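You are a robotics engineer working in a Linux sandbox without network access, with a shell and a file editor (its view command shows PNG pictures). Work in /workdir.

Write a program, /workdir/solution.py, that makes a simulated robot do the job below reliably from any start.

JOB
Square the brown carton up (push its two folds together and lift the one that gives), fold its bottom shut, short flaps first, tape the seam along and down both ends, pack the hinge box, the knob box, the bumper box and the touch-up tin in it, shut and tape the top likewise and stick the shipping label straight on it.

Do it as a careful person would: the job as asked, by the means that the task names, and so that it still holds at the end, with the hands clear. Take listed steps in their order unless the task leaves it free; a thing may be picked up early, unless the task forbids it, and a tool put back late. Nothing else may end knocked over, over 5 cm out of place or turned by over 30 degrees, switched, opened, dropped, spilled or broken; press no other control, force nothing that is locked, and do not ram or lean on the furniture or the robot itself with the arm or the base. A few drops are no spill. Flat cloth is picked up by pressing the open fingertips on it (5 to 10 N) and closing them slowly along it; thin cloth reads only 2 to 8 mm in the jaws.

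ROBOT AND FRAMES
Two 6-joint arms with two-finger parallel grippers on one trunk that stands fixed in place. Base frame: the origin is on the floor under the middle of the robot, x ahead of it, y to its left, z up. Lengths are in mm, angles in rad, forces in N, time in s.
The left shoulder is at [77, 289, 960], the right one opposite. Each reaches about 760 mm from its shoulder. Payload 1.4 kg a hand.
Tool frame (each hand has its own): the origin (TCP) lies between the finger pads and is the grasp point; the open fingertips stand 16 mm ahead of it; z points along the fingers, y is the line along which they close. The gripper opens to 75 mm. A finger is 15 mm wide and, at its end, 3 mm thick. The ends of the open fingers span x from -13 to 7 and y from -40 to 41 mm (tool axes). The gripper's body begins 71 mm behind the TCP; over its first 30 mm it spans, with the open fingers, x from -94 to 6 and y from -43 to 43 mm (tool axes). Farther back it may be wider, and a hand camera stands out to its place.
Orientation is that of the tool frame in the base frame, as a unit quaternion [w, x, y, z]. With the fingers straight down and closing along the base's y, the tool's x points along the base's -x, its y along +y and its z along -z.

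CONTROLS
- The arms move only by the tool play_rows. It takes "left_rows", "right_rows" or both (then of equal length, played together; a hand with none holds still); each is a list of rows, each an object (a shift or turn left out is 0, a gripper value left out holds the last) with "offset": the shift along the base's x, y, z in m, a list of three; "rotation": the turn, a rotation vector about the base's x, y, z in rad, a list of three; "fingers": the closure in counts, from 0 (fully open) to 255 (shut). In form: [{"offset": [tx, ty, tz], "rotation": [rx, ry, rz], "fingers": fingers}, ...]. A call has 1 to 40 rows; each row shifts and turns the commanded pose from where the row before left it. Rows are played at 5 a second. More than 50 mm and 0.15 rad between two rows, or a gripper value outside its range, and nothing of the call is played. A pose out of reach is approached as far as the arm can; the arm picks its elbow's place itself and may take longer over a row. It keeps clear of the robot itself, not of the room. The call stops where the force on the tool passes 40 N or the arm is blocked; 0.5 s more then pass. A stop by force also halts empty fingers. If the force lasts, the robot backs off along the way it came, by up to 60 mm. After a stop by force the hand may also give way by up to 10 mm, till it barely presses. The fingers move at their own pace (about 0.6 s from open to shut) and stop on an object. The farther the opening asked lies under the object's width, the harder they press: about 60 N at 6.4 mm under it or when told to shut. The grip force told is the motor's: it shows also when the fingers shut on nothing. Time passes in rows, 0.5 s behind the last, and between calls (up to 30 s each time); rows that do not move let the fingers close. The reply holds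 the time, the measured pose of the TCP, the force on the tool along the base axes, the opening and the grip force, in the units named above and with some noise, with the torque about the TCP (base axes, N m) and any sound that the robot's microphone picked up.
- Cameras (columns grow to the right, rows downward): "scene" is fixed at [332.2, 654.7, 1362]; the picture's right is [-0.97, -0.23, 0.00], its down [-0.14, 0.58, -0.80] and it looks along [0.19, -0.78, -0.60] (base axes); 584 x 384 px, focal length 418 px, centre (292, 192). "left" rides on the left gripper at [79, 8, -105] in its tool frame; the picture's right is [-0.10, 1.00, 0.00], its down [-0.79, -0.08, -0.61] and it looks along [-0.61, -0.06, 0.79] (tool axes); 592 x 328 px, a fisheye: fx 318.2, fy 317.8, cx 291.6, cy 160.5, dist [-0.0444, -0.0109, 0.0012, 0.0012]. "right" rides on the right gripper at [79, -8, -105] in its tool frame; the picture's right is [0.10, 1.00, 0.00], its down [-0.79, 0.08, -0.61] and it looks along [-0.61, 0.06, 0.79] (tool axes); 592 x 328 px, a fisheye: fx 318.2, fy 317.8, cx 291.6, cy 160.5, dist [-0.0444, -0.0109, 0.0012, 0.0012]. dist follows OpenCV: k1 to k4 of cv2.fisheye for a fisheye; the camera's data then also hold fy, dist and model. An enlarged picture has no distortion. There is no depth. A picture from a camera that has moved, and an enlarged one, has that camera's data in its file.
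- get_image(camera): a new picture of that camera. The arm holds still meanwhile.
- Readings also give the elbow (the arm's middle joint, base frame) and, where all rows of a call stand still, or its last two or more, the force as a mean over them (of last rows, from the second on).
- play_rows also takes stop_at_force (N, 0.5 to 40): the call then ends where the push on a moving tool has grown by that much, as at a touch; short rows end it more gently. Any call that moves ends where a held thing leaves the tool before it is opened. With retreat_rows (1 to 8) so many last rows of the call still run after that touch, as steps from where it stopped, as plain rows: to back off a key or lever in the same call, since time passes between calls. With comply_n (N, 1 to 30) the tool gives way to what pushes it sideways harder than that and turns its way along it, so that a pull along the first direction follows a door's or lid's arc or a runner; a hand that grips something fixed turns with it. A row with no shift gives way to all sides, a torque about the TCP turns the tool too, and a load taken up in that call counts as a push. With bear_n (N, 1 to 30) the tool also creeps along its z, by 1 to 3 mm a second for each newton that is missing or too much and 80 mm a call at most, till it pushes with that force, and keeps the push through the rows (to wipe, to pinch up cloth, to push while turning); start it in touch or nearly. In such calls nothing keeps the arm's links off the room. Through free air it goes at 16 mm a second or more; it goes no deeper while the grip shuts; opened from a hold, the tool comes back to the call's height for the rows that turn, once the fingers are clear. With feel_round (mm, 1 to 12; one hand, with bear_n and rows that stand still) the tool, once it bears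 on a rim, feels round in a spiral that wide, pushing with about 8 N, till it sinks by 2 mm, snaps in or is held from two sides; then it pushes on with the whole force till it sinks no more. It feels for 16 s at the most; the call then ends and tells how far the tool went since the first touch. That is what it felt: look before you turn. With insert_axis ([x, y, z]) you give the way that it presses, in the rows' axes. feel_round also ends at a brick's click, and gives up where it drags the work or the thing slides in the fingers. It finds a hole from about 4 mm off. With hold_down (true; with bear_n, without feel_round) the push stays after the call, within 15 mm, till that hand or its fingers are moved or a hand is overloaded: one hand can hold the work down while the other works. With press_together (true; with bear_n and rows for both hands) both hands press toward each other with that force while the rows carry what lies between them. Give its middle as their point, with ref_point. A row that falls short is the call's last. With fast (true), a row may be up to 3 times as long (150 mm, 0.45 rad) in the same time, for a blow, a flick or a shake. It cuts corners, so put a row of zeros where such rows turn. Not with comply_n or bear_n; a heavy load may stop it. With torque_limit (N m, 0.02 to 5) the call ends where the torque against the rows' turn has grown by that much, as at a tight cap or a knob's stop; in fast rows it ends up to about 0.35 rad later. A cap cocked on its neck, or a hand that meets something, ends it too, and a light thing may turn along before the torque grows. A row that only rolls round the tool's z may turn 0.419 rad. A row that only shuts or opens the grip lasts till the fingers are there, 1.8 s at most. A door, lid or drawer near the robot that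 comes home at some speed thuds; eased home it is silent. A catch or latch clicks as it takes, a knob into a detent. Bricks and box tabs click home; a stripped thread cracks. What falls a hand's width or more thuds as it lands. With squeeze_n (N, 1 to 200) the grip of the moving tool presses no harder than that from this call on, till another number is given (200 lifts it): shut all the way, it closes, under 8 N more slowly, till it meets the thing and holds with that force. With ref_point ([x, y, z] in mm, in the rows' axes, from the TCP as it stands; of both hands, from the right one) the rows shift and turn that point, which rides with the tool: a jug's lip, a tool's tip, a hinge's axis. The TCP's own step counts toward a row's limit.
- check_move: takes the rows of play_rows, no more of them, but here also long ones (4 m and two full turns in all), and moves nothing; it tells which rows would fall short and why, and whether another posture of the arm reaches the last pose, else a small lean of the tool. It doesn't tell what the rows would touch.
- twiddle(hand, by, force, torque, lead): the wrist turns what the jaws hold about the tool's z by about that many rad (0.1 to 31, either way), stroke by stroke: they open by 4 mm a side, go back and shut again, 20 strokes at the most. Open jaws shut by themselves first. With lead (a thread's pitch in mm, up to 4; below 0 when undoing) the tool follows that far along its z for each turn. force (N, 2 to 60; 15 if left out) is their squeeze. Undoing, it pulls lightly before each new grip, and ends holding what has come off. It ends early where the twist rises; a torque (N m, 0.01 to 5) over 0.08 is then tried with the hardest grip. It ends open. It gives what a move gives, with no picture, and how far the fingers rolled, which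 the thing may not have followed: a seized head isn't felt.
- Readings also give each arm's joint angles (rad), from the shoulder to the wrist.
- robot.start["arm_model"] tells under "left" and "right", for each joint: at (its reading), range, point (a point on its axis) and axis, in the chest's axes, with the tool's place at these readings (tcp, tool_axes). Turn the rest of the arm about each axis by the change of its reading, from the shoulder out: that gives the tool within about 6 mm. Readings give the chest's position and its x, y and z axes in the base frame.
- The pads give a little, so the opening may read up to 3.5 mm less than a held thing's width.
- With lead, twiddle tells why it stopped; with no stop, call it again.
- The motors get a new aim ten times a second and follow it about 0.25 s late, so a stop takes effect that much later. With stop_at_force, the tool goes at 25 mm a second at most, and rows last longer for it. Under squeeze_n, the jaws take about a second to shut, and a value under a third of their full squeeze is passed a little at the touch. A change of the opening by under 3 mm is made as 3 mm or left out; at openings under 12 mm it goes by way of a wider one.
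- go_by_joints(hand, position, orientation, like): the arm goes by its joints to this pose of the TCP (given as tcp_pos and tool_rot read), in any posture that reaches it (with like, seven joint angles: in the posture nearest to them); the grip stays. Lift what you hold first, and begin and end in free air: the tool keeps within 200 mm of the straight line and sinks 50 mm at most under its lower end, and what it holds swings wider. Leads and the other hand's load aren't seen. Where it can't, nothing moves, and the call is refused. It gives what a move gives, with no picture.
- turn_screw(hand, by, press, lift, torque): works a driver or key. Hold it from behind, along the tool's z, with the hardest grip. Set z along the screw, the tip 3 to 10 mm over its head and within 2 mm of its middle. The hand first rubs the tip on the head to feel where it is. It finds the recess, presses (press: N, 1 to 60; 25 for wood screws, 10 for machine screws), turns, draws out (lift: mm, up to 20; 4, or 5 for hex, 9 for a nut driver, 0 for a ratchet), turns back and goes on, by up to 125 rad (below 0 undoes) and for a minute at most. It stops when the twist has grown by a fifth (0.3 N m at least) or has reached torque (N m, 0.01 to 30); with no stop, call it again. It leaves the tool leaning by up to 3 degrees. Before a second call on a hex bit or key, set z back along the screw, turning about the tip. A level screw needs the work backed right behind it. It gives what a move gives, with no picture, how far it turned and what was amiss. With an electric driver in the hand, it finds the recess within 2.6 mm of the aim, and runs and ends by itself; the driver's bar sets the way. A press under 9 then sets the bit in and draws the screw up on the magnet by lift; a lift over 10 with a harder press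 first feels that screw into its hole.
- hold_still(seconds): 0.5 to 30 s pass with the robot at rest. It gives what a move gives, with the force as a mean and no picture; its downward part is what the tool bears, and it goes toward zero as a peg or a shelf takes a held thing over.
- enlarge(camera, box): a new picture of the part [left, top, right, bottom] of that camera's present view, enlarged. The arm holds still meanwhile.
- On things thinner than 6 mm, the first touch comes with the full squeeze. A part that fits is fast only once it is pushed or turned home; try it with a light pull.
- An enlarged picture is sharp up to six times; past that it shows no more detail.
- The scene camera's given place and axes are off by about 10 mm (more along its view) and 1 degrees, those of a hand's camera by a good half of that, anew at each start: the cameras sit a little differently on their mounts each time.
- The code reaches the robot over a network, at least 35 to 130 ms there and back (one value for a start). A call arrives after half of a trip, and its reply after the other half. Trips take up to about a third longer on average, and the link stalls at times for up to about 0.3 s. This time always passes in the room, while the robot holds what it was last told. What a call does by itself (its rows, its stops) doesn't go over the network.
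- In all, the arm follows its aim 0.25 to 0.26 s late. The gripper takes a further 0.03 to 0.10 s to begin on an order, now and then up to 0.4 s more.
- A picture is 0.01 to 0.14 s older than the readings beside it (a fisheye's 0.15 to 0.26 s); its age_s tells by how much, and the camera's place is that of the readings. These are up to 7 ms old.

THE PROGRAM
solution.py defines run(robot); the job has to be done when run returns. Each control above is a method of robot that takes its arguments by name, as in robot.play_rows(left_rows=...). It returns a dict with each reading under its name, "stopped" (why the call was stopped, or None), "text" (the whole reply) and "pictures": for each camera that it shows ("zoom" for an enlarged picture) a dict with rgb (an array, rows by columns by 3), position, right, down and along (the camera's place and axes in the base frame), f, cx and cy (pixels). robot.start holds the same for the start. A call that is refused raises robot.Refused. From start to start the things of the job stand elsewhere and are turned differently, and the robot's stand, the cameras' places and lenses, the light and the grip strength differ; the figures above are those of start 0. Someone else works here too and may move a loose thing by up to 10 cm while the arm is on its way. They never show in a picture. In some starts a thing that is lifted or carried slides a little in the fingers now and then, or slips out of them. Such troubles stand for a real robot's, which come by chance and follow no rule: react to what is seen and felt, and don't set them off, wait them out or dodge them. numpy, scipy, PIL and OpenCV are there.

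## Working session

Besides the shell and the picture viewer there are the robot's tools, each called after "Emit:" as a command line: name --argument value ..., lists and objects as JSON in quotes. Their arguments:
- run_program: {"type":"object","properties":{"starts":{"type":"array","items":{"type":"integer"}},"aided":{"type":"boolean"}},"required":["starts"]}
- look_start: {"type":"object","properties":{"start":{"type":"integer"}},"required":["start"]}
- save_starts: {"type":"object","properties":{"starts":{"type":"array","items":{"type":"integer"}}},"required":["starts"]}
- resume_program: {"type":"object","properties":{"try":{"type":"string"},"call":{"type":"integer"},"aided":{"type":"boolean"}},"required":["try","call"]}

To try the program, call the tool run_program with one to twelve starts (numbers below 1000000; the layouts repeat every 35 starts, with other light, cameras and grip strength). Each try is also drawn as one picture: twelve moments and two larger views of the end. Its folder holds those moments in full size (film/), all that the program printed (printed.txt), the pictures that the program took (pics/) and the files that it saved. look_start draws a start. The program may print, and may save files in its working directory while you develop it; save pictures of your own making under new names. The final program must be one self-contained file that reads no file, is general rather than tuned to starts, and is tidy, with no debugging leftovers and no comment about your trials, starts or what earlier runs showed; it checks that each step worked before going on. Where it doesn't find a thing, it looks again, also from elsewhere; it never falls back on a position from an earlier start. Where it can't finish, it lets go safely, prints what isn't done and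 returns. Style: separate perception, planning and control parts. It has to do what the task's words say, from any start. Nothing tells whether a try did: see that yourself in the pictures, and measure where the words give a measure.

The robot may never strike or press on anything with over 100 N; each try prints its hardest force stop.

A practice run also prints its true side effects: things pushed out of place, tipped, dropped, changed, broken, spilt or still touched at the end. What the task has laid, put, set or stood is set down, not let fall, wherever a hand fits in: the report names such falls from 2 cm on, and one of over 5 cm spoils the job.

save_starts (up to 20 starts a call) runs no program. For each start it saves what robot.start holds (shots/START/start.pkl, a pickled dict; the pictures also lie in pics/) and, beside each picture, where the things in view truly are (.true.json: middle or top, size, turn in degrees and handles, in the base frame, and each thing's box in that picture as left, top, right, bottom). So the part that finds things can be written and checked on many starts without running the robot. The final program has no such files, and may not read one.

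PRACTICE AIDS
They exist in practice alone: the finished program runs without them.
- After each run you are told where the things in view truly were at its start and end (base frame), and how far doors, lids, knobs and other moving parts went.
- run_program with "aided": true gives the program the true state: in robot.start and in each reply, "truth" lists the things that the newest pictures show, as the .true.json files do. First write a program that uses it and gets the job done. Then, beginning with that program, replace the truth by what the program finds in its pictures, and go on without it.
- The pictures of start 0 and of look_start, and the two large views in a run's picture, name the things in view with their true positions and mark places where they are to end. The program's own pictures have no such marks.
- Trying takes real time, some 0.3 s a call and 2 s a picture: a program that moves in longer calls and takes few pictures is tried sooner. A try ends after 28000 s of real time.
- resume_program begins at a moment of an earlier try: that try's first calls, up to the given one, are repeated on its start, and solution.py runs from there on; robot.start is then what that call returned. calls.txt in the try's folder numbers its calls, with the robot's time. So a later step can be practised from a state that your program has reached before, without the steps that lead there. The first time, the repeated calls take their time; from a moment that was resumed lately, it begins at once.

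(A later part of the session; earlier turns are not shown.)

View /workdir/v/a.png

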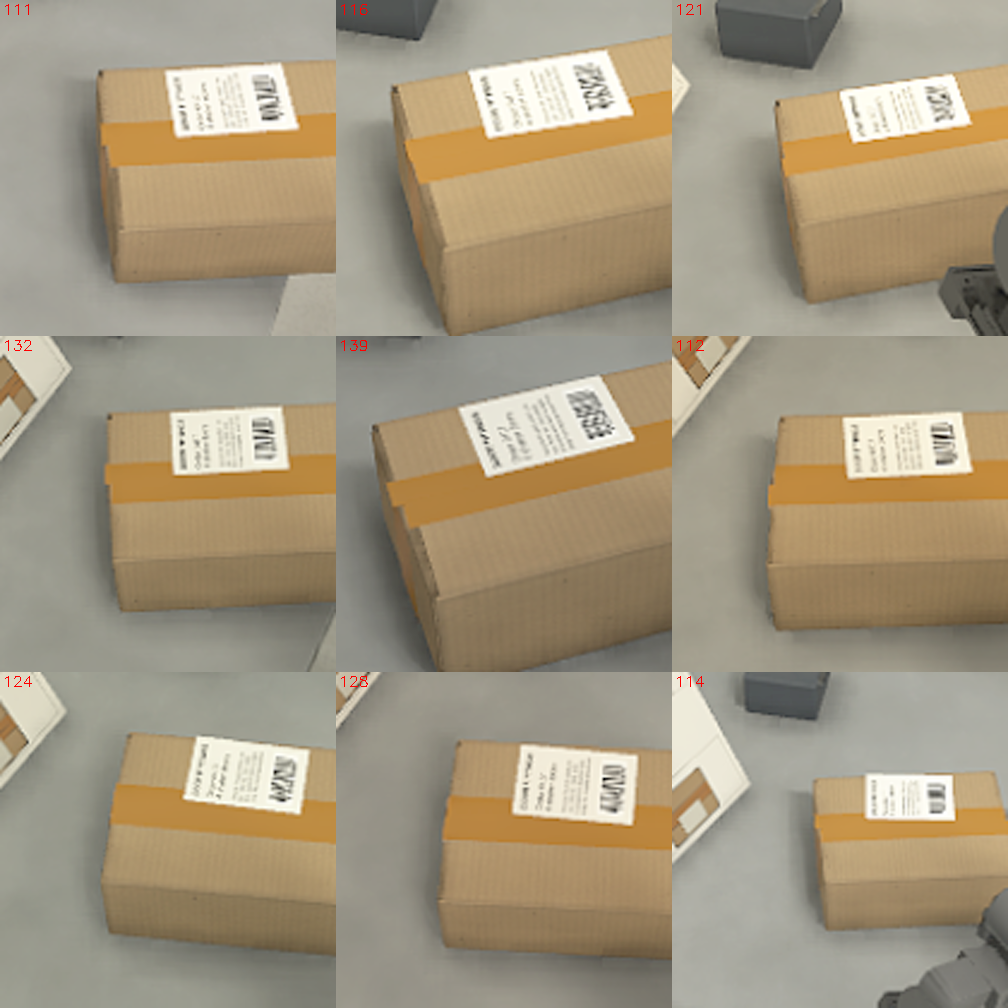

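View /workdir/v/b.png

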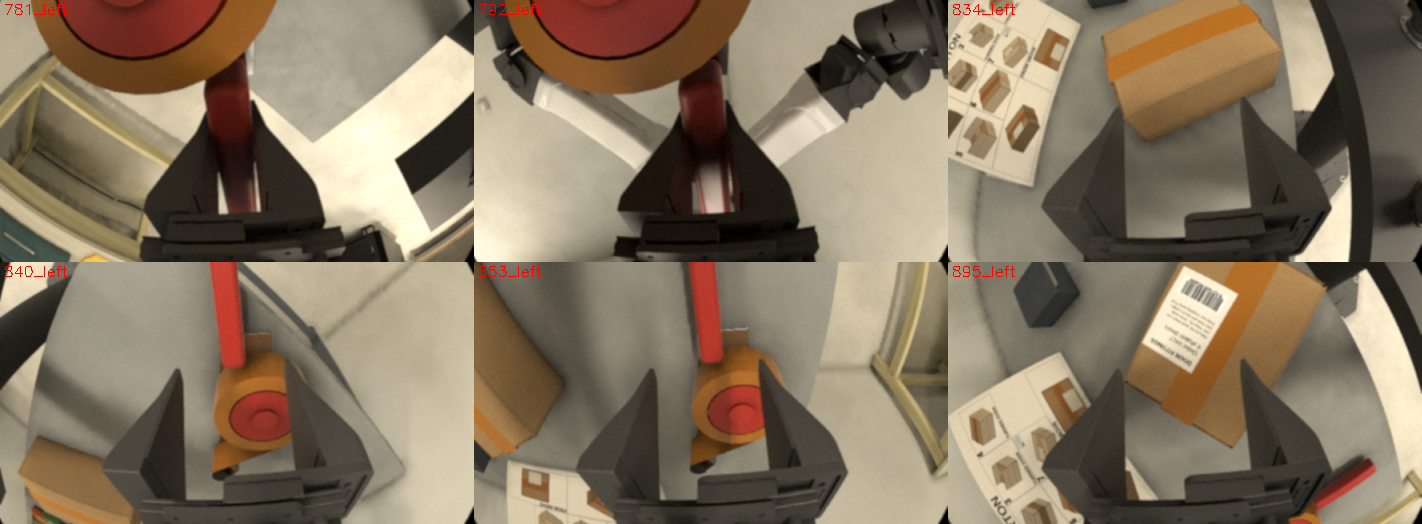

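```bash
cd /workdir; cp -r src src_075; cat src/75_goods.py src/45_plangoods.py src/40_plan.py
```

```text
GOOD_WEIGHT = 1.0


def take_good(job, name, grip, hold):
    """Grip a good and lift it a little."""
    hands, arm = job.hands, job.hands.right
    size, back = GOODS[name], Pose(-52 * EZ)
    arm.prepare((0, 0, TIP), min(75, size[1] + 20))
    pose = approach(job, "right", name, grip @ back)
    hands.move(70, right=pose @ grip @ Pose(-28 * EZ))
    hands.settle("right", within=2)
    hands.move(50, right=pose @ grip)
    hands.settle("right")
    if arm.pose.gap(arm.aim.pose)[0] < 8:
        hands.grip(35, right=0)
    if abs(arm.width - size[1]) > 6:
        hands.grip(right=arm.opening)
        hands.move(80, right=[arm.pose, arm.pose @ back])
        search(job, "right", name)
        raise Failure(f"the {name} was missed")
    job.borrowed["right"] = name, job.things.pop(name), hold
    arm.hold(hold.inverse(), box_spheres(size), GOOD_WEIGHT)
    hands.move(80, right=(pose @ grip).shifted(30 * EZ))


def leave_good(job, name, tool, spare):
    """Set the held good down from just above its place and open the fingers by some mm."""
    hands, arm = job.hands, job.hands.right
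    for height, leeway in ((30, 12), (52, 14), (52, 20)):
        hands.move(80, right=tool.shifted(height * EZ))
        hands.settle("right", within=2)
        hands.move(35, right=[tool, Aim(tool, -(GOOD_WEIGHT + 0.5) * EZ)])
        if arm.pose.p[2] - tool.p[2] < leeway:
            break
    else:
        raise Failure(f"something is in the way of the {name}")
    arm.opening = GOODS[name][1] + spare
    hands.grip(right=arm.opening)
    arm.release()
    arm.aim = Aim(tool)


def lay_good(job, name, spot, hold):
    """Set the held good down on the table and leave it."""
    job.travel("right", (spot @ hold).shifted(30 * EZ))
    leave_good(job, name, spot @ hold, 16)
    job.things[name] = spot
    job.hands.move(90, right=spot @ hold @ Pose(-52 * EZ))


def relocate_good(job, name, grip, hold, spot):
    take_good(job, name, grip, hold)
    lay_good(job, name, spot, hold)
    job.things[name] = refine([job.look("right")], LOOKS[name], spot)[0] or search(job, "right", name)


def drag_good(job, name, opening, touch, goal):
    """Draw a good over the table with the fingertips pressed on its top."""
    hands = job.hands
    hands.right.prepare(PAD, opening)
    pose = approach(job, "right", name, (touch @ Pose(-25 * EZ)).shifted(18 * EZ))
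    hands.move(60, right=(pose @ touch).shifted(10 * EZ))
    hands.settle("right", within=2.5)
    hands.move(45, rest=1, right=[pose @ touch] + drawn([pose.blend(goal, share) @ touch for share in (0, 0.2, 0.6, 1)], 4, 2.4))
    hands.move(60, right=[(goal @ touch).shifted(15 * EZ), (goal @ touch @ Pose(-25 * EZ)).shifted(22 * EZ)])
    job.things[name] = goal
    search(job, "right", name)


def gather_goods(job, names=GOODS):
    """Bring the goods out of the carton's way and within easy reach."""
    job.rest("left")
    for _ in range(14):
        move = next(useful_moves(job, names), None)
        if move is None:
            return
        name, kind, plan = move
        log("  MOVE", name, kind, job.things[name].p, round(job.things[name].yaw), plan[2].p, round(plan[2].yaw))
        (relocate_good if kind == "relocation" else drag_good)(job, name, *plan)
        log("  GOT", job.things[name].p, round(job.things[name].yaw))
    raise Failure("the goods do not stay where they are put")


def clear_table(job):
    """Move those goods that stand where the carton is to go."""
    gather_goods(job, [name for name in GOODS if GoodsPlanner(job, name).gap(job.things[name], job.reserved) <= 0])


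def inside(job, across, height, along=0):
    """The right tool's pose in or above the open carton; it leans so that the wrist passes the flaps."""
    carton = job.carton.pose
    point = np.r_[carton((along, across, 0))[:2], height]
    high = turn(cross(unit((point - SHOULDER) * (1, 1, 0)), EZ) * np.interp(height, (850, 980), (0, 0.27)))
    low = np.interp(height, (768, 782), (1, 0)) * np.degrees((40 - across) / (HAND + TIP))
    return at_tip(point, high @ carton.R @ rx(-low) @ rz(180) @ DOWN)


def stow_good(job, name, across, support, nudge):
    """Set a good down in the carton, and push it on toward a long wall."""
    hands, size, planner = job.hands, GOODS[name], GoodsPlanner(job, name)
    grips = next(planner.grips(planner.pose, planner.now), None)
    if grips is None:
        raise Failure(f"there is no room to grip the {name}")
    take_good(job, name, *grips)
    seat, rim = support + size[2] - BITE, ON_BOTTOM + WALL / 2 + FLAP
    entry = np.clip(across, -15, 15)
    job.travel("right", inside(job, entry, rim + 22 + size[2] - BITE))
    hands.move(110, right=[inside(job, entry, height) for height in (910, 860)])
    hands.settle("right", within=2)
    leave_good(job, name, inside(job, across, seat), 7)
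    job.packed.append(name)
    above = seat + BITE + 12
    hands.move(70, right=inside(job, across, above))
    if nudge:
        side, low = np.sign(nudge), max(seat, 763)
        behind = across - side * (size[1] / 2 + 15)
        hands.move(70, right=[Aim(inside(job, behind, above), fingers=0)] * 2 + [inside(job, behind, low)])
        hands.settle("right", within=2.5)
        hands.move(40, rest=1, right=inside(job, nudge - side * (size[1] / 2 + 4.5), low))
        hands.move(70, right=inside(job, 12 * side, low + 15))
    hands.move(140, right=[inside(job, 0, height) for height in (850, 910, rim + 30)])


def pack_good(job, name, across, support, nudge=0):
    """Put a good into the carton, at a distance from its middle line and on a support at some height."""
    if name in job.things and (np.abs(job.carton.pose.inverse()(job.things[name].p)[:2]) < (END, FLANK)).all():
        del job.things[name]
        job.packed.append(name)
    if name not in job.packed:
        turn_to(job, "pack", PACK_YAW, 1.5)
        job.reserved = job.carton.panels
        gather_goods(job, [name])
        stow_good(job, name, across, support, nudge)
    if not shows_inside(job.look_at("right", job.carton.pose.p, (0, -20, 330)), LOOKS[name], job.carton):
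        raise Failure(f"the {name} is not to be seen in the carton")


# ----------------------------------------------------------------------------
# Planning: grips and places for the goods
# ----------------------------------------------------------------------------

BITE = 16.0
FINGER_ROOM, PAD = (14, 36, 0), vec(5, 0, TIP)
SHOULDER = vec(60, -300, 0)


def reach_of(pose):
    """Distance (mm) and heading (degrees) of a place from the right shoulder."""
    x, y, _ = pose.p - SHOULDER
    return np.hypot(x, y), np.degrees(np.arctan2(y, x))


class GoodsPlanner:
    """Finds how the right hand can move one of the goods among the other things."""

    def __init__(self, job, name):
        self.job, self.arm = job, copy.copy(job.hands.right)
        self.pose, self.size = job.things[name], GOODS[name]
        self.round = self.size[0] == self.size[1]
        self.opening = min(75, self.size[1] + 20)
        self.others = job.surroundings(name)
        self.now = self.others + job.carton.panels
        self.later = self.others + Carton(standing(*job.places["pack"], PACK_YAW, ON_BOTTOM)).panels
        self.left = job.hands.left.spheres

    def fits(self, tool, obstacles, opening):
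        self.arm.prepare((0, 0, 40), opening)
        return all(ease(self.arm, tool.shifted(shift), self.left, obstacles) > 0.4
                   for shift in (0, 30 * EZ, -50 * tool.R[:, 2]))

    def grips(self, pose, obstacles, leans=((0, 0),)):
        """The tool's poses in the good's frame that fit at a place, for some pitches and rolls."""
        for (pitch, roll), turned in itertools.product(leans, range(0, 360, 30 if self.round else 180)):
            grip = at_tip(EZ * (self.size[2] / 2 - BITE), rz(turned) @ rx(roll) @ ry(pitch) @ DOWN)
            if self.fits(pose @ grip, obstacles, self.opening):
                yield grip, at_tip(grip((0, 0, TIP)), rz(turned) @ ry(pitch) @ DOWN)

    def gap(self, pose, boxes, spare=(0, 0, 0)):
        return box_gaps(placed(pose, box_spheres(np.add(self.size, spare))), boxes).min()

    def ready(self, pose):
        """Whether the good is out of the way there, and can be taken from straight above when it is packed."""
        return self.gap(pose, self.job.reserved) > 0 and any(self.grips(pose, self.later))

    def spots(self):
        """Free places on the table, the most out of the way first."""
        places = itertools.product(np.arange(self.job.edge + 42, 600, 16), np.arange(-620, -120, 16))
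        kept = self.job.reserved + [(pose, np.add(size, FINGER_ROOM)) for pose, size in self.others if size[0] < 100]
        for x, y in sorted(places, key=lambda place: place[1] + 0.6 * place[0]):
            middle = np.array([(x, y, self.pose.p[2], 28)])
            if box_gaps(middle, self.now + self.job.reserved)[0] > 0:
                for yaw in range(0, 360, 30):
                    spot = standing(x, y, yaw, self.pose.p[2])
                    if self.gap(spot, kept) > 4 and self.gap(spot, self.now, FINGER_ROOM) > 4:
                        yield spot

    def has_room(self):
        return any(map(self.ready, self.spots()))

    def relocations(self):
        """Each a grip, the way in which it comes to hold the good, and a place where the good is ready."""
        leans = sorted(itertools.product(range(-48, 49, 12), (0, -9, 9)), key=lambda lean: abs(lean[0]) + 3 * abs(lean[1]))
        grips = list(itertools.islice(self.grips(self.pose, self.now, leans), 2))
        for spot in self.spots() if grips else ():
            for grip, hold in grips:
                if self.fits(spot @ hold, self.now, self.opening) and self.ready(spot):
                    yield grip, hold, spot

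    def inset(self, point):
        """How far within the good's outline a point of its own frame lies, seen from above."""
        return (np.divide(self.size[:2], 2) - (np.hypot(*point[:2]) if self.round else np.abs(point[:2]))).min()

    def touches(self):
        """Openings and poses of the tool, in the good's frame, with which the fingertips can press on its top."""
        heading = reach_of(self.pose)[1] - self.pose.yaw
        corner = -np.sign(rz(heading)[:2, 0]) * (np.divide(self.size[:2], 2) - 10)
        points = sorted((corner * shares for shares in itertools.product((0, 0.35, 0.7, 1), repeat=2)), key=np.linalg.norm)
        styles = [(32, 0, points[0])] + [(0, roll, point) for point in points[1:] for roll in (60, -60, 90, -90, 30, -30)]
        for (opening, roll, point), lean, swing in itertools.product(styles, (20, 35, 44), (0, -20, 20)):
            touch = Pose((*point, self.size[2] / 2), rz(heading + swing) @ ry(-lean) @ rz(roll) @ DOWN) @ Pose(-PAD)
            if self.inset(point) > 9 and self.fits(self.pose @ touch, self.now, opening):
                yield opening, touch

    def awkwardness(self, pose):
        """How hard the good is to get at in a place, in mm of reach."""
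        distance, heading = reach_of(pose)
        askew = 0 if self.round else abs(wrap(pose.yaw - heading, 180))
        return max(distance + askew, 480) + 60 * (not any(self.grips(pose, self.now))) + 20 * (not self.ready(pose))

    def drags(self):
        """Each an opening, the tool's pose on the good's top and a place that is better to reach."""
        least, touches = min(5, self.gap(self.pose, self.now) - 2), list(self.touches())
        goals = [Pose(self.pose.p + rz(heading)[:, 0] * length, rz(twist) @ self.pose.R) for length, twist, heading
                 in itertools.product((35, 60, 90, 130), (0, -25, 25, -50, 50), range(90, 300, 15))]
        goals = [goal for goal in goals
                 if all(self.gap(self.pose.blend(goal, share), self.now) > least for share in (1, 0.8, 0.6, 0.4, 0.2))]
        for goal in sorted(goals, key=self.awkwardness):
            if self.awkwardness(goal) > self.awkwardness(self.pose) - 15:
                return
            if self.gap(goal, self.job.reserved) < min(0, self.gap(self.pose, self.job.reserved)) and not self.has_room:
                continue
            tilt = 0.5 * self.size[2] * unit(self.pose.inverse()(goal.p))
            for opening, touch in touches:
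                steady = self.inset(0.8 * touch(PAD) + tilt) > 2 and (opening or self.pose.gap(goal)[1] < 0.1)
                if steady and self.fits(goal @ touch, self.now, opening):
                    yield opening, touch, goal


def making_room(job, name):
    """Relocations of other goods that leave a place for one that has none."""
    for other in (other for other in reversed(GOODS) if other != name and other in job.things):
        by_place = itertools.groupby(GoodsPlanner(job, other).relocations(), lambda plan: tuple(plan[2].p))
        for _, plans in itertools.islice(by_place, 8):
            plan, trial = next(plans), copy.copy(job)
            trial.things = {**job.things, other: plan[2]}
            if GoodsPlanner(trial, name).has_room:
                yield other, "relocation", plan


def useful_moves(job, names):
    """Moves that help to make some goods ready, the best first: each a good's name, the kind of move and its plan."""
    planners = {name: GoodsPlanner(job, name) for name in sorted(names, key=lambda name: reach_of(job.things[name]))}
    waiting = {name: planner for name, planner in planners.items() if not planner.ready(planner.pose)}
    for name, planner in waiting.items():
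        yield from ((name, "relocation", plan) for plan in planner.relocations())
    for name, planner in waiting.items():
        yield from () if planner.has_room else making_room(job, name)
    for name, planner in waiting.items():
        yield from ((name, "drag", plan) for plan in planner.drags())


# ----------------------------------------------------------------------------
# Planning: free ways for an arm
# ----------------------------------------------------------------------------

FIXTURES = [(Pose((650, 0, TABLE - 100)), (950, 3000, 200)), (Pose((0, 0, 775)), (240, 900, 200))]


def ease(arm, pose, other, obstacles):
    """How much room a tool pose leaves to joint limits, the other arm and obstacles: 1 is plenty, below 0 too little."""
    q, margin = arm.build.joints(pose)
    if margin < 0:
        return margin / 0.05 - 2
    spheres = arm.spheres_at(q)
    distance = cdist(spheres[:, :3], pose(arm.contact + np.outer((-0.5, 0, 0.5), arm.opening * EY))).min(1)
    far = distance > 22
    room = box_gaps(spheres[far], obstacles + FIXTURES) / np.minimum(20, distance[far] / 6)
    return min(1, margin / 0.25, arm_gap(spheres, other) / 20, body_gap(pose) / 15, room.min())


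def climb(score, size, step):
    """The numbers near zero with the best score that a random search finds."""
    best = np.zeros(size)
    most = score(best)
    for stride in np.geomspace(step, step / 10, 40 * size):
        if most > 0.95:
            break
        chosen = RANDOM.random(size) < max(0.3, 2 / size)
        trial = best * RANDOM.choice((1, 1, 0.9)) + stride * RANDOM.normal(size=size) * chosen * RANDOM.random()
        value = score(trial)
        if value > most:
            best, most = trial, value
    return best, most


def eases(hands, paths, scenes):
    """The ease of every pose in the hands' paths, which run in step through scenes of obstacles."""
    values = []
    for hand, path in paths.items():
        other = hands[OTHER[hand]]
        for index, (pose, obstacles) in enumerate(zip(path, scenes)):
            partner = paths[other.hand][index] if other.hand in paths else other.aim.pose
            values.append(ease(hands[hand], pose, other.spheres_at(other.build.joints(partner)[0]), obstacles))
    return values


def tuned(hands, paths, scenes, size, searches=1):
    """The numbers near zero for which the hands' paths through the scenes leave the arms room."""
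    def score(numbers):
        values = eases(hands, paths(numbers), scenes(numbers))
        return 0.7 * min(values) + 0.3 * np.mean(values) - 0.7 * numbers @ numbers

    best, most = climb(score, size, 0.4)
    for _ in range(searches - 1 if most < 0.6 else 0):
        best, most = max((best, most), climb(score, size, 0.3), key=lambda found: found[1])
    log("  LEAN", np.degrees(best), np.array(eases(hands, paths(best), scenes(best))))
    return best


def leaned(hands, paths, scenes):
    """The hands' paths, with each tool turned about its contact as little as gives the arms room."""
    def turned(numbers):
        return {hand: [Pose(pose(hands[hand].contact), turn(rotvec) @ pose.R) @ Pose(-hands[hand].contact)
                       for pose, rotvec in zip(path, np.linspace(*ends, len(path)))]
                for (hand, path), ends in zip(paths.items(), numbers.reshape(-1, 2, 3))}

    return turned(tuned(hands, turned, lambda numbers: scenes, 6 * len(paths)))


def find_way(arm, other, obstacles, start, goal):
    """Closely spaced joint angles from start to goal that keep an arm clear of all else."""
    def room(q):
        spheres = arm.spheres_at(q)
        tool, (foot, shoulder, *_, knuckle), _ = arm_chain(arm.hand, q)
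        return min(arm_gap(spheres, other), box_gaps(spheres, obstacles + FIXTURES).min(),
                   body_gap(tool) + 15, (knuckle - foot) @ unit(shoulder - foot) - 60)

    def between(a, b, step):
        return np.linspace(a, b, int(np.abs((b - a) * (1, 1, 1, 0.6, 0.5, 0.4)).max() / step) + 2)

    def free(a, b):
        return all(room(q) > min(25, *(gap + 25 * np.abs(q - end).max() for end, gap in ends))
                   for q in RANDOM.permutation(between(a, b, 0.06)))

    ends = [(q, room(q) - 4) for q in (start, goal)]
    low, high = JOINT_RANGE[:, 0] + (0.1, 0.1, 0.5, 0.1, 0.25, 0.1), JOINT_RANGE[:, 1] - (0.1, 0.1, 0.1, 0.1, 0.25, 0.1)
    for attempt in range(600):
        scatter = RANDOM.normal(size=(2, 6)) * min(0.7, attempt / 120)
        lift = vec(0, -1, -0.3, 0.5, 0, 0) * min(0.6, attempt / 15)
        stops = np.clip(np.linspace(start, goal, 9)[[1, 7]] + lift + scatter, low, high)
        legs = [start, *stops, goal] if attempt else [start, goal]
        if all(free(a, b) for a, b in zip(legs, legs[1:])):
            return np.vstack([[start]] + [between(a, b, 0.03)[1:] for a, b in zip(legs, legs[1:])])
    raise Failure(f"there is no free way for the {arm.hand} arm")


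def vantage(arm, target, offset, other, obstacles):
    """A tool pose whose camera sees a target above the fingertips, from about an offset away."""
    sight = Pose(arm.build.mount.p, ry(-22))

    def pose(spin, numbers):
        away = turn(numbers[:3]) @ offset
        return Pose(target + away, axes(-away, EY) @ rz(spin + 90 * numbers[3])) @ sight.inverse()

    def score(spin, numbers):
        return ease(arm, pose(spin, numbers), other, obstacles) - 3 * numbers[:3] @ numbers[:3]

    found = {}
    for spin in sorted(range(-160, 200, 20), key=lambda spin: abs(spin) / 1000 - score(spin, np.zeros(4)))[:5]:
        numbers, most = climb(functools.partial(score, spin), 4, 0.5)
        found[most] = pose(spin, numbers)
        if most > 0.2:
            break
    return found[max(found)]
```

```bash
cd /workdir; cat src/50_control.py; grep -n -i -B1 -A8 'gun\|ROLL' src/20_things.py | head -90; grep -n -A26 'def tape_share' src/35_find.py
```

```text
# ----------------------------------------------------------------------------
# Control
# ----------------------------------------------------------------------------

class Aim:
    """Where a tool is to be, with what force it is to push there, and how its fingers are to stand."""

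    def __init__(self, pose, force=(0, 0, 0), fingers=None):
        self.pose, self.force, self.fingers = pose, np.array(force, float), fingers

    def blend(self, other, t):
        return Aim(self.pose.blend(other.pose, t), self.force + t * (other.force - self.force), other.fingers)


def drawn(path, press, drag):
    """Aims that press a fingertip down and draw it along some poses against a drag (N)."""
    ways = np.diff([pose.p for pose in path[:1] + path], axis=0)
    return [Aim(pose, drag * way / (np.linalg.norm(way) + 2) - press * EZ) for pose, way in zip(path, ways)]


class Arm:
    """One arm's readings and command, which leads the aim by the joints' friction and give."""

    def __init__(self, hand, reply):
        self.hand = hand
        self.build = Build(hand)
        self.prepare((0, 0, TIP), 75)
        self.release()
        self.read(reply)
        self.restart()

    def read(self, reply):
        w, x, y, z = reply[self.hand + "_tool_rot"]
        self.reading = Pose(reply[self.hand + "_tcp_pos"], Rotation.from_quat([x, y, z, w]).as_matrix())
        self.q = arm_joints(self.hand, self.reading)[0]
        self.width = reply[self.hand + "_width"]
        self.force = np.array(reply[self.hand + "_ft_force"], float)

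    def restart(self):
        """Go on from where the arm is, as the robot does at the start and after a stop."""
        self.command, self.sense, self.trim = self.reading, np.zeros(6), np.zeros(6)
        self.aim, self.lost, self.strained = Aim(self.pose), False, False

    def rebuild(self, errors):
        before = self.pose
        self.build = Build(self.hand, errors)
        self.aim = Aim(self.pose @ before.inverse() @ self.aim.pose)

    @property
    def torques(self):
        """What the gears bear (N m)."""
        return weight_torques(self.hand, self.q) - JOINT_STIFFNESS * (arm_joints(self.hand, self.command)[0] - self.q)

    @property
    def pose(self):
        return self.build.tool(self.q, self.torques)

    @property
    def push(self):
        """The force (N) at the contact, judged by how far the joints trail their command."""
        friction = self.sense * (JOINT_LAG + JOINT_LAG_PER_NM * np.abs(self.torques))
        effort = JOINT_STIFFNESS * (arm_joints(self.hand, self.command)[0] - self.q - friction)
        effort -= joint_torques(self.hand, self.q, self.load[0], self.load[1] * EZ)
        levers = joint_torques(self.hand, self.q, self.contact, np.eye(3))
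        doubt = JOINT_STIFFNESS * JOINT_LAG
        return np.linalg.lstsq(levers / doubt[:, None], effort / doubt, rcond=None)[0]

    @property
    def point(self):
        """Where the contact is."""
        return self.pose(self.contact)

    def prepare(self, contact, opening):
        """Choose the point of the tool that is to touch next, and the opening with which the hand travels."""
        self.contact, self.opening = vec(*contact), opening

    def touching(self, point, R):
        """The tool pose that has the contact at a point."""
        return Pose(point, R) @ Pose(-self.contact)

    def hold(self, thing, spheres, weight):
        """Note that the hand holds a thing, whose pose is given in the tool frame."""
        self.held, self.load = (placed(thing, spheres),), (thing.p, weight)

    def release(self):
        self.held, self.load = (), (vec(0, 0, 0), 0.0)

    @property
    def spheres(self):
        return placed(self.build.seat, arm_spheres(self.hand, self.build.joints(self.pose)[0], self.width, self.held))

    def spheres_at(self, q):
        return placed(self.build.seat, arm_spheres(self.hand, q, self.width if self.held else self.opening, self.held))

    def joints_for(self, pose):
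        q, margin = self.build.joints(pose)
        if margin < -0.05:
            raise Failure(f"the {self.hand} hand cannot reach {pose.p.round()}")
        return q

    def command_for(self, aim, slack=False):
        """Advance to the next aim and give the pose to command for it.

        With slack, a command that lies far ahead is taken back by as much as the joints' friction makes up for.
        """
        q = self.joints_for(aim.pose)
        self.sense = np.clip(self.sense + (q - self.build.joints(self.aim.pose)[0]) / 0.003, -1, 1)
        self.aim = aim
        weight = weight_torques(self.hand, q)
        effort = (joint_torques(self.hand, q, self.contact, aim.force)
                  + joint_torques(self.hand, q, self.load[0], self.load[1] * EZ))
        sense = -0.5 * np.tanh(effort / 0.1) if slack and self.strained else self.sense
        lead = sense * (JOINT_LAG + JOINT_LAG_PER_NM * np.abs(effort - weight)) + effort / JOINT_STIFFNESS
        reading = q - self.build.twist(weight - JOINT_STIFFNESS * lead)
        q = np.clip(reading + lead + self.trim, JOINT_RANGE[:, 0] + 0.03, JOINT_RANGE[:, 1] - 0.03)
        q[2] = max(q[2], FOREARM_BEND + 0.2)
        command = arm_chain(self.hand, q)[0]
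        self.strained = command.gap(arm_chain(self.hand, reading)[0])[0] > np.clip(6 * np.linalg.norm(aim.force), 38, 90)
        return command.shifted(max(0, -body_gap(command)) * EX)

    def correct(self):
        """Lead the joints on by what they still lack; those that have to turn back get less lead at first."""
        lack = self.build.joints(self.aim.pose)[0] - self.build.joints(self.pose)[0]
        leading = self.sense * np.sign(lack) > 0.7
        self.trim = np.clip(self.trim + 0.9 * lack * leading, -0.03, 0.03)
        self.sense = np.where(leading | (np.abs(lack) < 0.002), self.sense, np.sign(lack) * (0.8, 0.8, 0.75, 1, 1, 1))


class Hands:
    """Moves both arms along aims."""

    def __init__(self, robot):
        self.robot, self.sounds = robot, ""
        self.arms = {hand: Arm(hand, robot.start) for hand in SIDE}
        self.left, self.right = self.arms["left"], self.arms["right"]

    def __getitem__(self, hand):
        return self.arms[hand]

    def move(self, speed=180.0, rest=0, options=None, **paths):
        """Take each named hand through its aims (or poses) at a speed in mm/s; paths run in step."""
        paths = {hand: [a if isinstance(a, Aim) else Aim(a) for a in (path if isinstance(path, list) else [path])]
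                 for hand, path in paths.items()}
        rows = {hand: [] for hand in paths}
        last = {hand: self[hand].aim for hand in paths}
        for index in range(max(map(len, paths.values()))):
            goals = {hand: path[min(index, len(path) - 1)] for hand, path in paths.items()}
            count = 1
            for hand, goal in goals.items():
                distance, angle = last[hand].pose.gap(goal.pose)
                push = np.linalg.norm(goal.force - last[hand].force)
                count = max(count, 5 * max(distance, 250 * angle, 3 * push) / speed, angle / 0.135)
            count = int(np.ceil(count - 1e-6))
            for hand, goal in goals.items():
                rows[hand] += [last[hand].blend(goal, (k + 1) / count) for k in range(count)]
            last = goals
        if speed > 55:
            for hand, aims in rows.items():
                before = ([self[hand].aim] + aims)[-2]
                aims[-1:] = [before.blend(aims[-1], share) for share in (0.6, 0.88, 1)]
        self.play({hand: aims + [aims[-1]] * rest for hand, aims in rows.items()}, options or {})

    def play(self, aims, options):
        """Play one aim a row. No call may end with a command far ahead, since that counts as a blocked arm."""
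        steps, rows = [dict(zip(aims, together)) for together in zip(*aims.values())], []
        for step in steps:
            rows += self.rows_to(step)
            if len(rows) > 32 or step is steps[-1]:
                if step is not steps[-1]:
                    rows += self.rows_to(step) * 2
                if any(self[hand].strained for hand in step):
                    rows += self.rows_to(step) + self.rows_to(step, slack=True)
                self.send(rows, options)
                rows = []

    def rows_to(self, aims, slack=False):
        """The rows that take the hands on to their next aims."""
        commands = {hand: self[hand].command_for(aim, slack) for hand, aim in aims.items()}
        gaps = np.array([self[hand].command.gap(command) for hand, command in commands.items()])
        parts = int(max(1, np.ceil((gaps / (49.0, 0.149)).max())))
        row = {}
        for hand, command in commands.items():
            arm = self[hand]
            row[hand] = {"offset": ((command.p - arm.command.p) / parts / 1000).tolist(),
                         "rotation": (turn_vector(command.R @ arm.command.R.T) / parts).tolist()}
            if aims[hand].fingers is not None:
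                row[hand]["fingers"] = int(np.clip(round(255 * (1 - aims[hand].fingers / 75)), 0, 255))
            arm.command = command
        return [row] * parts

    def send(self, rows, options):
        for first in range(0, len(rows), 40):
            batch = {hand + "_rows": [row[hand] for row in rows[first:first + 40]] for hand in rows[0]}
            reply = self.robot.play_rows(**batch, **options)
            for arm in self.arms.values():
                arm.read(reply)
            self.sounds += "".join(line for line in reply["text"].splitlines() if line.startswith("heard"))
            if reply["stopped"] or "out of reach" in reply["text"]:
                for hand in SIDE if reply["stopped"] else rows[0]:
                    self[hand].restart()
                    if not reply["stopped"]:
                        self.take_over(hand)
                    self[hand].lost = True
                raise Failure("an arm was held up on its way")

    def take_over(self, hand):
        """Get to know an arm's command again after a call that was cut short."""
        arm = self[hand]
        x, y, z, w = Rotation.from_matrix(arm.reading.R).as_quat().tolist()
        arm.restart()
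        with contextlib.suppress(self.robot.Refused):
            arm.read(self.robot.go_by_joints(hand=hand, position=arm.reading.p.tolist(), orientation=[w, x, y, z]))

    def listen(self):
        """What has been heard since this was last asked."""
        sounds, self.sounds = self.sounds, ""
        return sounds

    def wait(self, seconds):
        reply = self.robot.hold_still(seconds=seconds)
        for arm in self.arms.values():
            arm.read(reply)

    def settle(self, *hands, within=1.5):
        """Bring free hands to their aims more exactly."""
        self.wait(0.5)
        for _ in range(3):
            off = [hand for hand in hands if np.linalg.norm(
                self[hand].pose(self[hand].contact) - self[hand].aim.pose(self[hand].contact)) > within]
            if not off:
                return
            for hand in off:
                self[hand].correct()
            self.play({hand: [self[hand].aim] * 2 for hand in off}, {})

    def travel(self, hand, goal, obstacles, speed=230.0):
        """Take a hand to a pose along a way that keeps clear of the obstacles and the other arm."""
        arm = self[hand]
        way = find_way(arm, self[OTHER[hand]].spheres, obstacles,
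                       arm.build.joints(arm.aim.pose)[0], arm.joints_for(goal))
        poses = [arm.build.seat @ arm_chain(hand, q)[0] for q in way]
        steps = [max(np.multiply(a.gap(b), (1, 340))) for a, b in zip(poses, poses[1:])]
        along = np.cumsum(np.r_[0, np.maximum(steps, 1e-3)])
        strides = np.cumsum([0.5] + [1] * int(along[-1] * 5 / speed - 0.8) + [0.7, 0.4, 0.2])
        marks = np.interp(strides[:-1] / strides[-1] * along[-1], along, range(len(poses)))
        path = [poses[int(mark)].blend(poses[int(mark) + 1], mark % 1) for mark in marks] + [goal]
        arm.trim = np.zeros(6)
        fingers = None if arm.held else arm.opening
        self.play({hand: [Aim(pose, fingers=fingers) for pose in path + [goal]]}, {})
        if arm.lost and not arm.held:
            self.wait(0.5)
            self.take_over(hand)
            self.move(60, **{hand: goal})

    def back_off(self, hand, obstacles):
        """Stop pushing, and take a hand a short way straight to where it has most room."""
        arm, other = self[hand], self[OTHER[hand]].spheres
        here, back = arm.pose, -45 * arm.pose.R[:, 2]
        shifts = [60 * EZ, back, back + 60 * EZ, 200 * EZ, *(rz(yaw) @ (35, 0, 50) for yaw in range(0, 360, 90))]

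        def merit(shift):
            poses = [here.shifted(share * shift) for share in (0.2, 0.5, 1)]
            return arm.build.joints(poses[-1])[1] > 0, sum(ease(arm, pose, other, obstacles) for pose in poses)

        self.move(80, **{hand: [here, here.shifted(max(shifts, key=merit))]})

    def grip(self, squeeze=200.0, **widths):
        """Set the opening (mm) of the named hands."""
        aims = {hand: [Aim(self[hand].aim.pose, self[hand].aim.force, width)] * 3 for hand, width in widths.items()}
        self.play(aims, {"squeeze_n": squeeze})


12-FLOOR = TABLE + 2 * CARD
13:ROLL, ROLLER, ROLLER_RADIUS = vec(37.5, 9.3, 1.7), vec(141, -50, 0), 12.0
14-LEAFLET, LEAFLET_LEAN, CLUTTER_HEIGHT = (100, 420, 297), 27.0, 45.0
15-LABEL, FEEDER = (114, 76, 0.5), (118, 120, 75)
16-GOODS = {"hinge box": (85, 52, 45), "knob box": (75, 52, 50), "bumper box": (70, 45, 28), "touch-up tin": (54, 54, 36)}
17-
18-
19-def block(pose, size):
20-    """A box as a solid: its middle, followed by the half edges that span it."""
21-    return np.vstack([pose.p, (pose.R * np.asarray(size) / 2).T])
--
52-LOOKS["label"] = Look(["white"], ["table", "dark", "card", "tape"], [block(Pose(), LABEL)], TABLE + FEEDER[2])
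53:LOOKS["tape gun"] = Look(["tape", "red"], ["grey"], height=TABLE + 29, period=360,
54:                         solids=[drum(Pose(ROLL), 53, 47), block(Pose((-87.6, -17, 0.7)), (128, 20, 27))])
55-
56-# The boxes that a thing takes up, in its own frame.
57-BULK = {name: [(Pose(), size)] for name, size in GOODS.items()}
58-BULK["label"] = [(Pose((26, 0, -FEEDER[2] / 2)), FEEDER), (Pose(), LABEL)]
59:BULK["tape gun"] = [(Pose((-88, -17, 0)), (130, 24, 30)), (Pose(ROLL), (104, 104, 58)),
60-                    (Pose((115, -32, 0), rz(-35)), (84, 44, 58))]
61-
62-
63-def bulk(name, pose):
64-    return [(pose @ part, size) for part, size in BULK[name]]
65-
66-
67:def gun_spheres():
68:    """The tape gun's bulk in its own frame, whose x runs from the handle to the head."""
69:    roll = [(32 + 28 * cosd(angle), 7 + 28 * sind(angle), 0, 32) for angle in range(0, 360, 60)]
70:    head = [(100, -25, 0, 30), (*ROLLER[:2], 16, 14), (*ROLLER[:2], -16, 14)]
71:    return np.vstack([spheres_along((-145, -16, 0), (-35, -16, 0), 18, 5), roll, head])
72-
73-
74-def box_spheres(size):
75-    """Spheres that about fill a box."""
76-    return np.array([(*(np.multiply(corner, np.subtract(size, 22)) / 2), 14)
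77-                     for corner in itertools.product((-1, 0, 1), (-1, 1), (-1, 1))])
78-
79-
148:def tape_share(views, carton):
149-    """What share of the carton's upper seam is seen to be covered with tape, on both its sides."""
150-    points = carton.pose(np.array(list(itertools.product(np.linspace(-110, 110, 23), (-6, 6), [LID]))))
151-    taped, seen = (np.any([sampled(view.mask(*colours), view.project(points)) > 0.5 for view in views], axis=0)
152-                   for colours in (["tape"], ["tape", "card"]))
153-    return taped.sum() / max(seen.sum(), 30)
154-
155-
156-def evenness(views, carton):
157-    """How evenly lit the top of the carton's place is: near 1 for a wall, far less for an opening."""
158-    middle, size = carton.hull
159-    top = standing(*middle.p[:2], middle.yaw, middle.p[2] + np.abs(middle.R[2]) @ size / 2)
160-    points = top(list(itertools.product(range(-100, 101, 10), range(-65, 66, 10), [0])))
161-    lights = [sampled(np.where(view.hidden, np.nan, view.light), view.project(points)) for view in views]
162-    return min([np.divide(*np.nanpercentile(light, (10, 90))) for light in lights if np.isfinite(light).sum() > 30] + [1])
163-
164-
165-def roll_shift(before, after):
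166-    """By how many pixels the rim of the held tape gun's roll has shifted between two pictures of the holding hand."""
167-    was, now = (ndimage.maximum_filter1d(view.coloured("gaudy")[:170, 70:220], 15, axis=0).argmin(0) for view in (before, after))
168-    return np.percentile(np.abs(now - was), 35)
169-
170-
171-def bare_share(view, carton):
172-    """In what share of the carton's expected picture the bare table shows."""
173-    rows, columns = (index[::23] for index in np.nonzero(view.mask("table", "card", "tape")))
174-    inside = ray_gaps(view.pose.p, view.rays(np.column_stack([columns, rows])) @ view.pose.R.T, carton.solids) < -6
```

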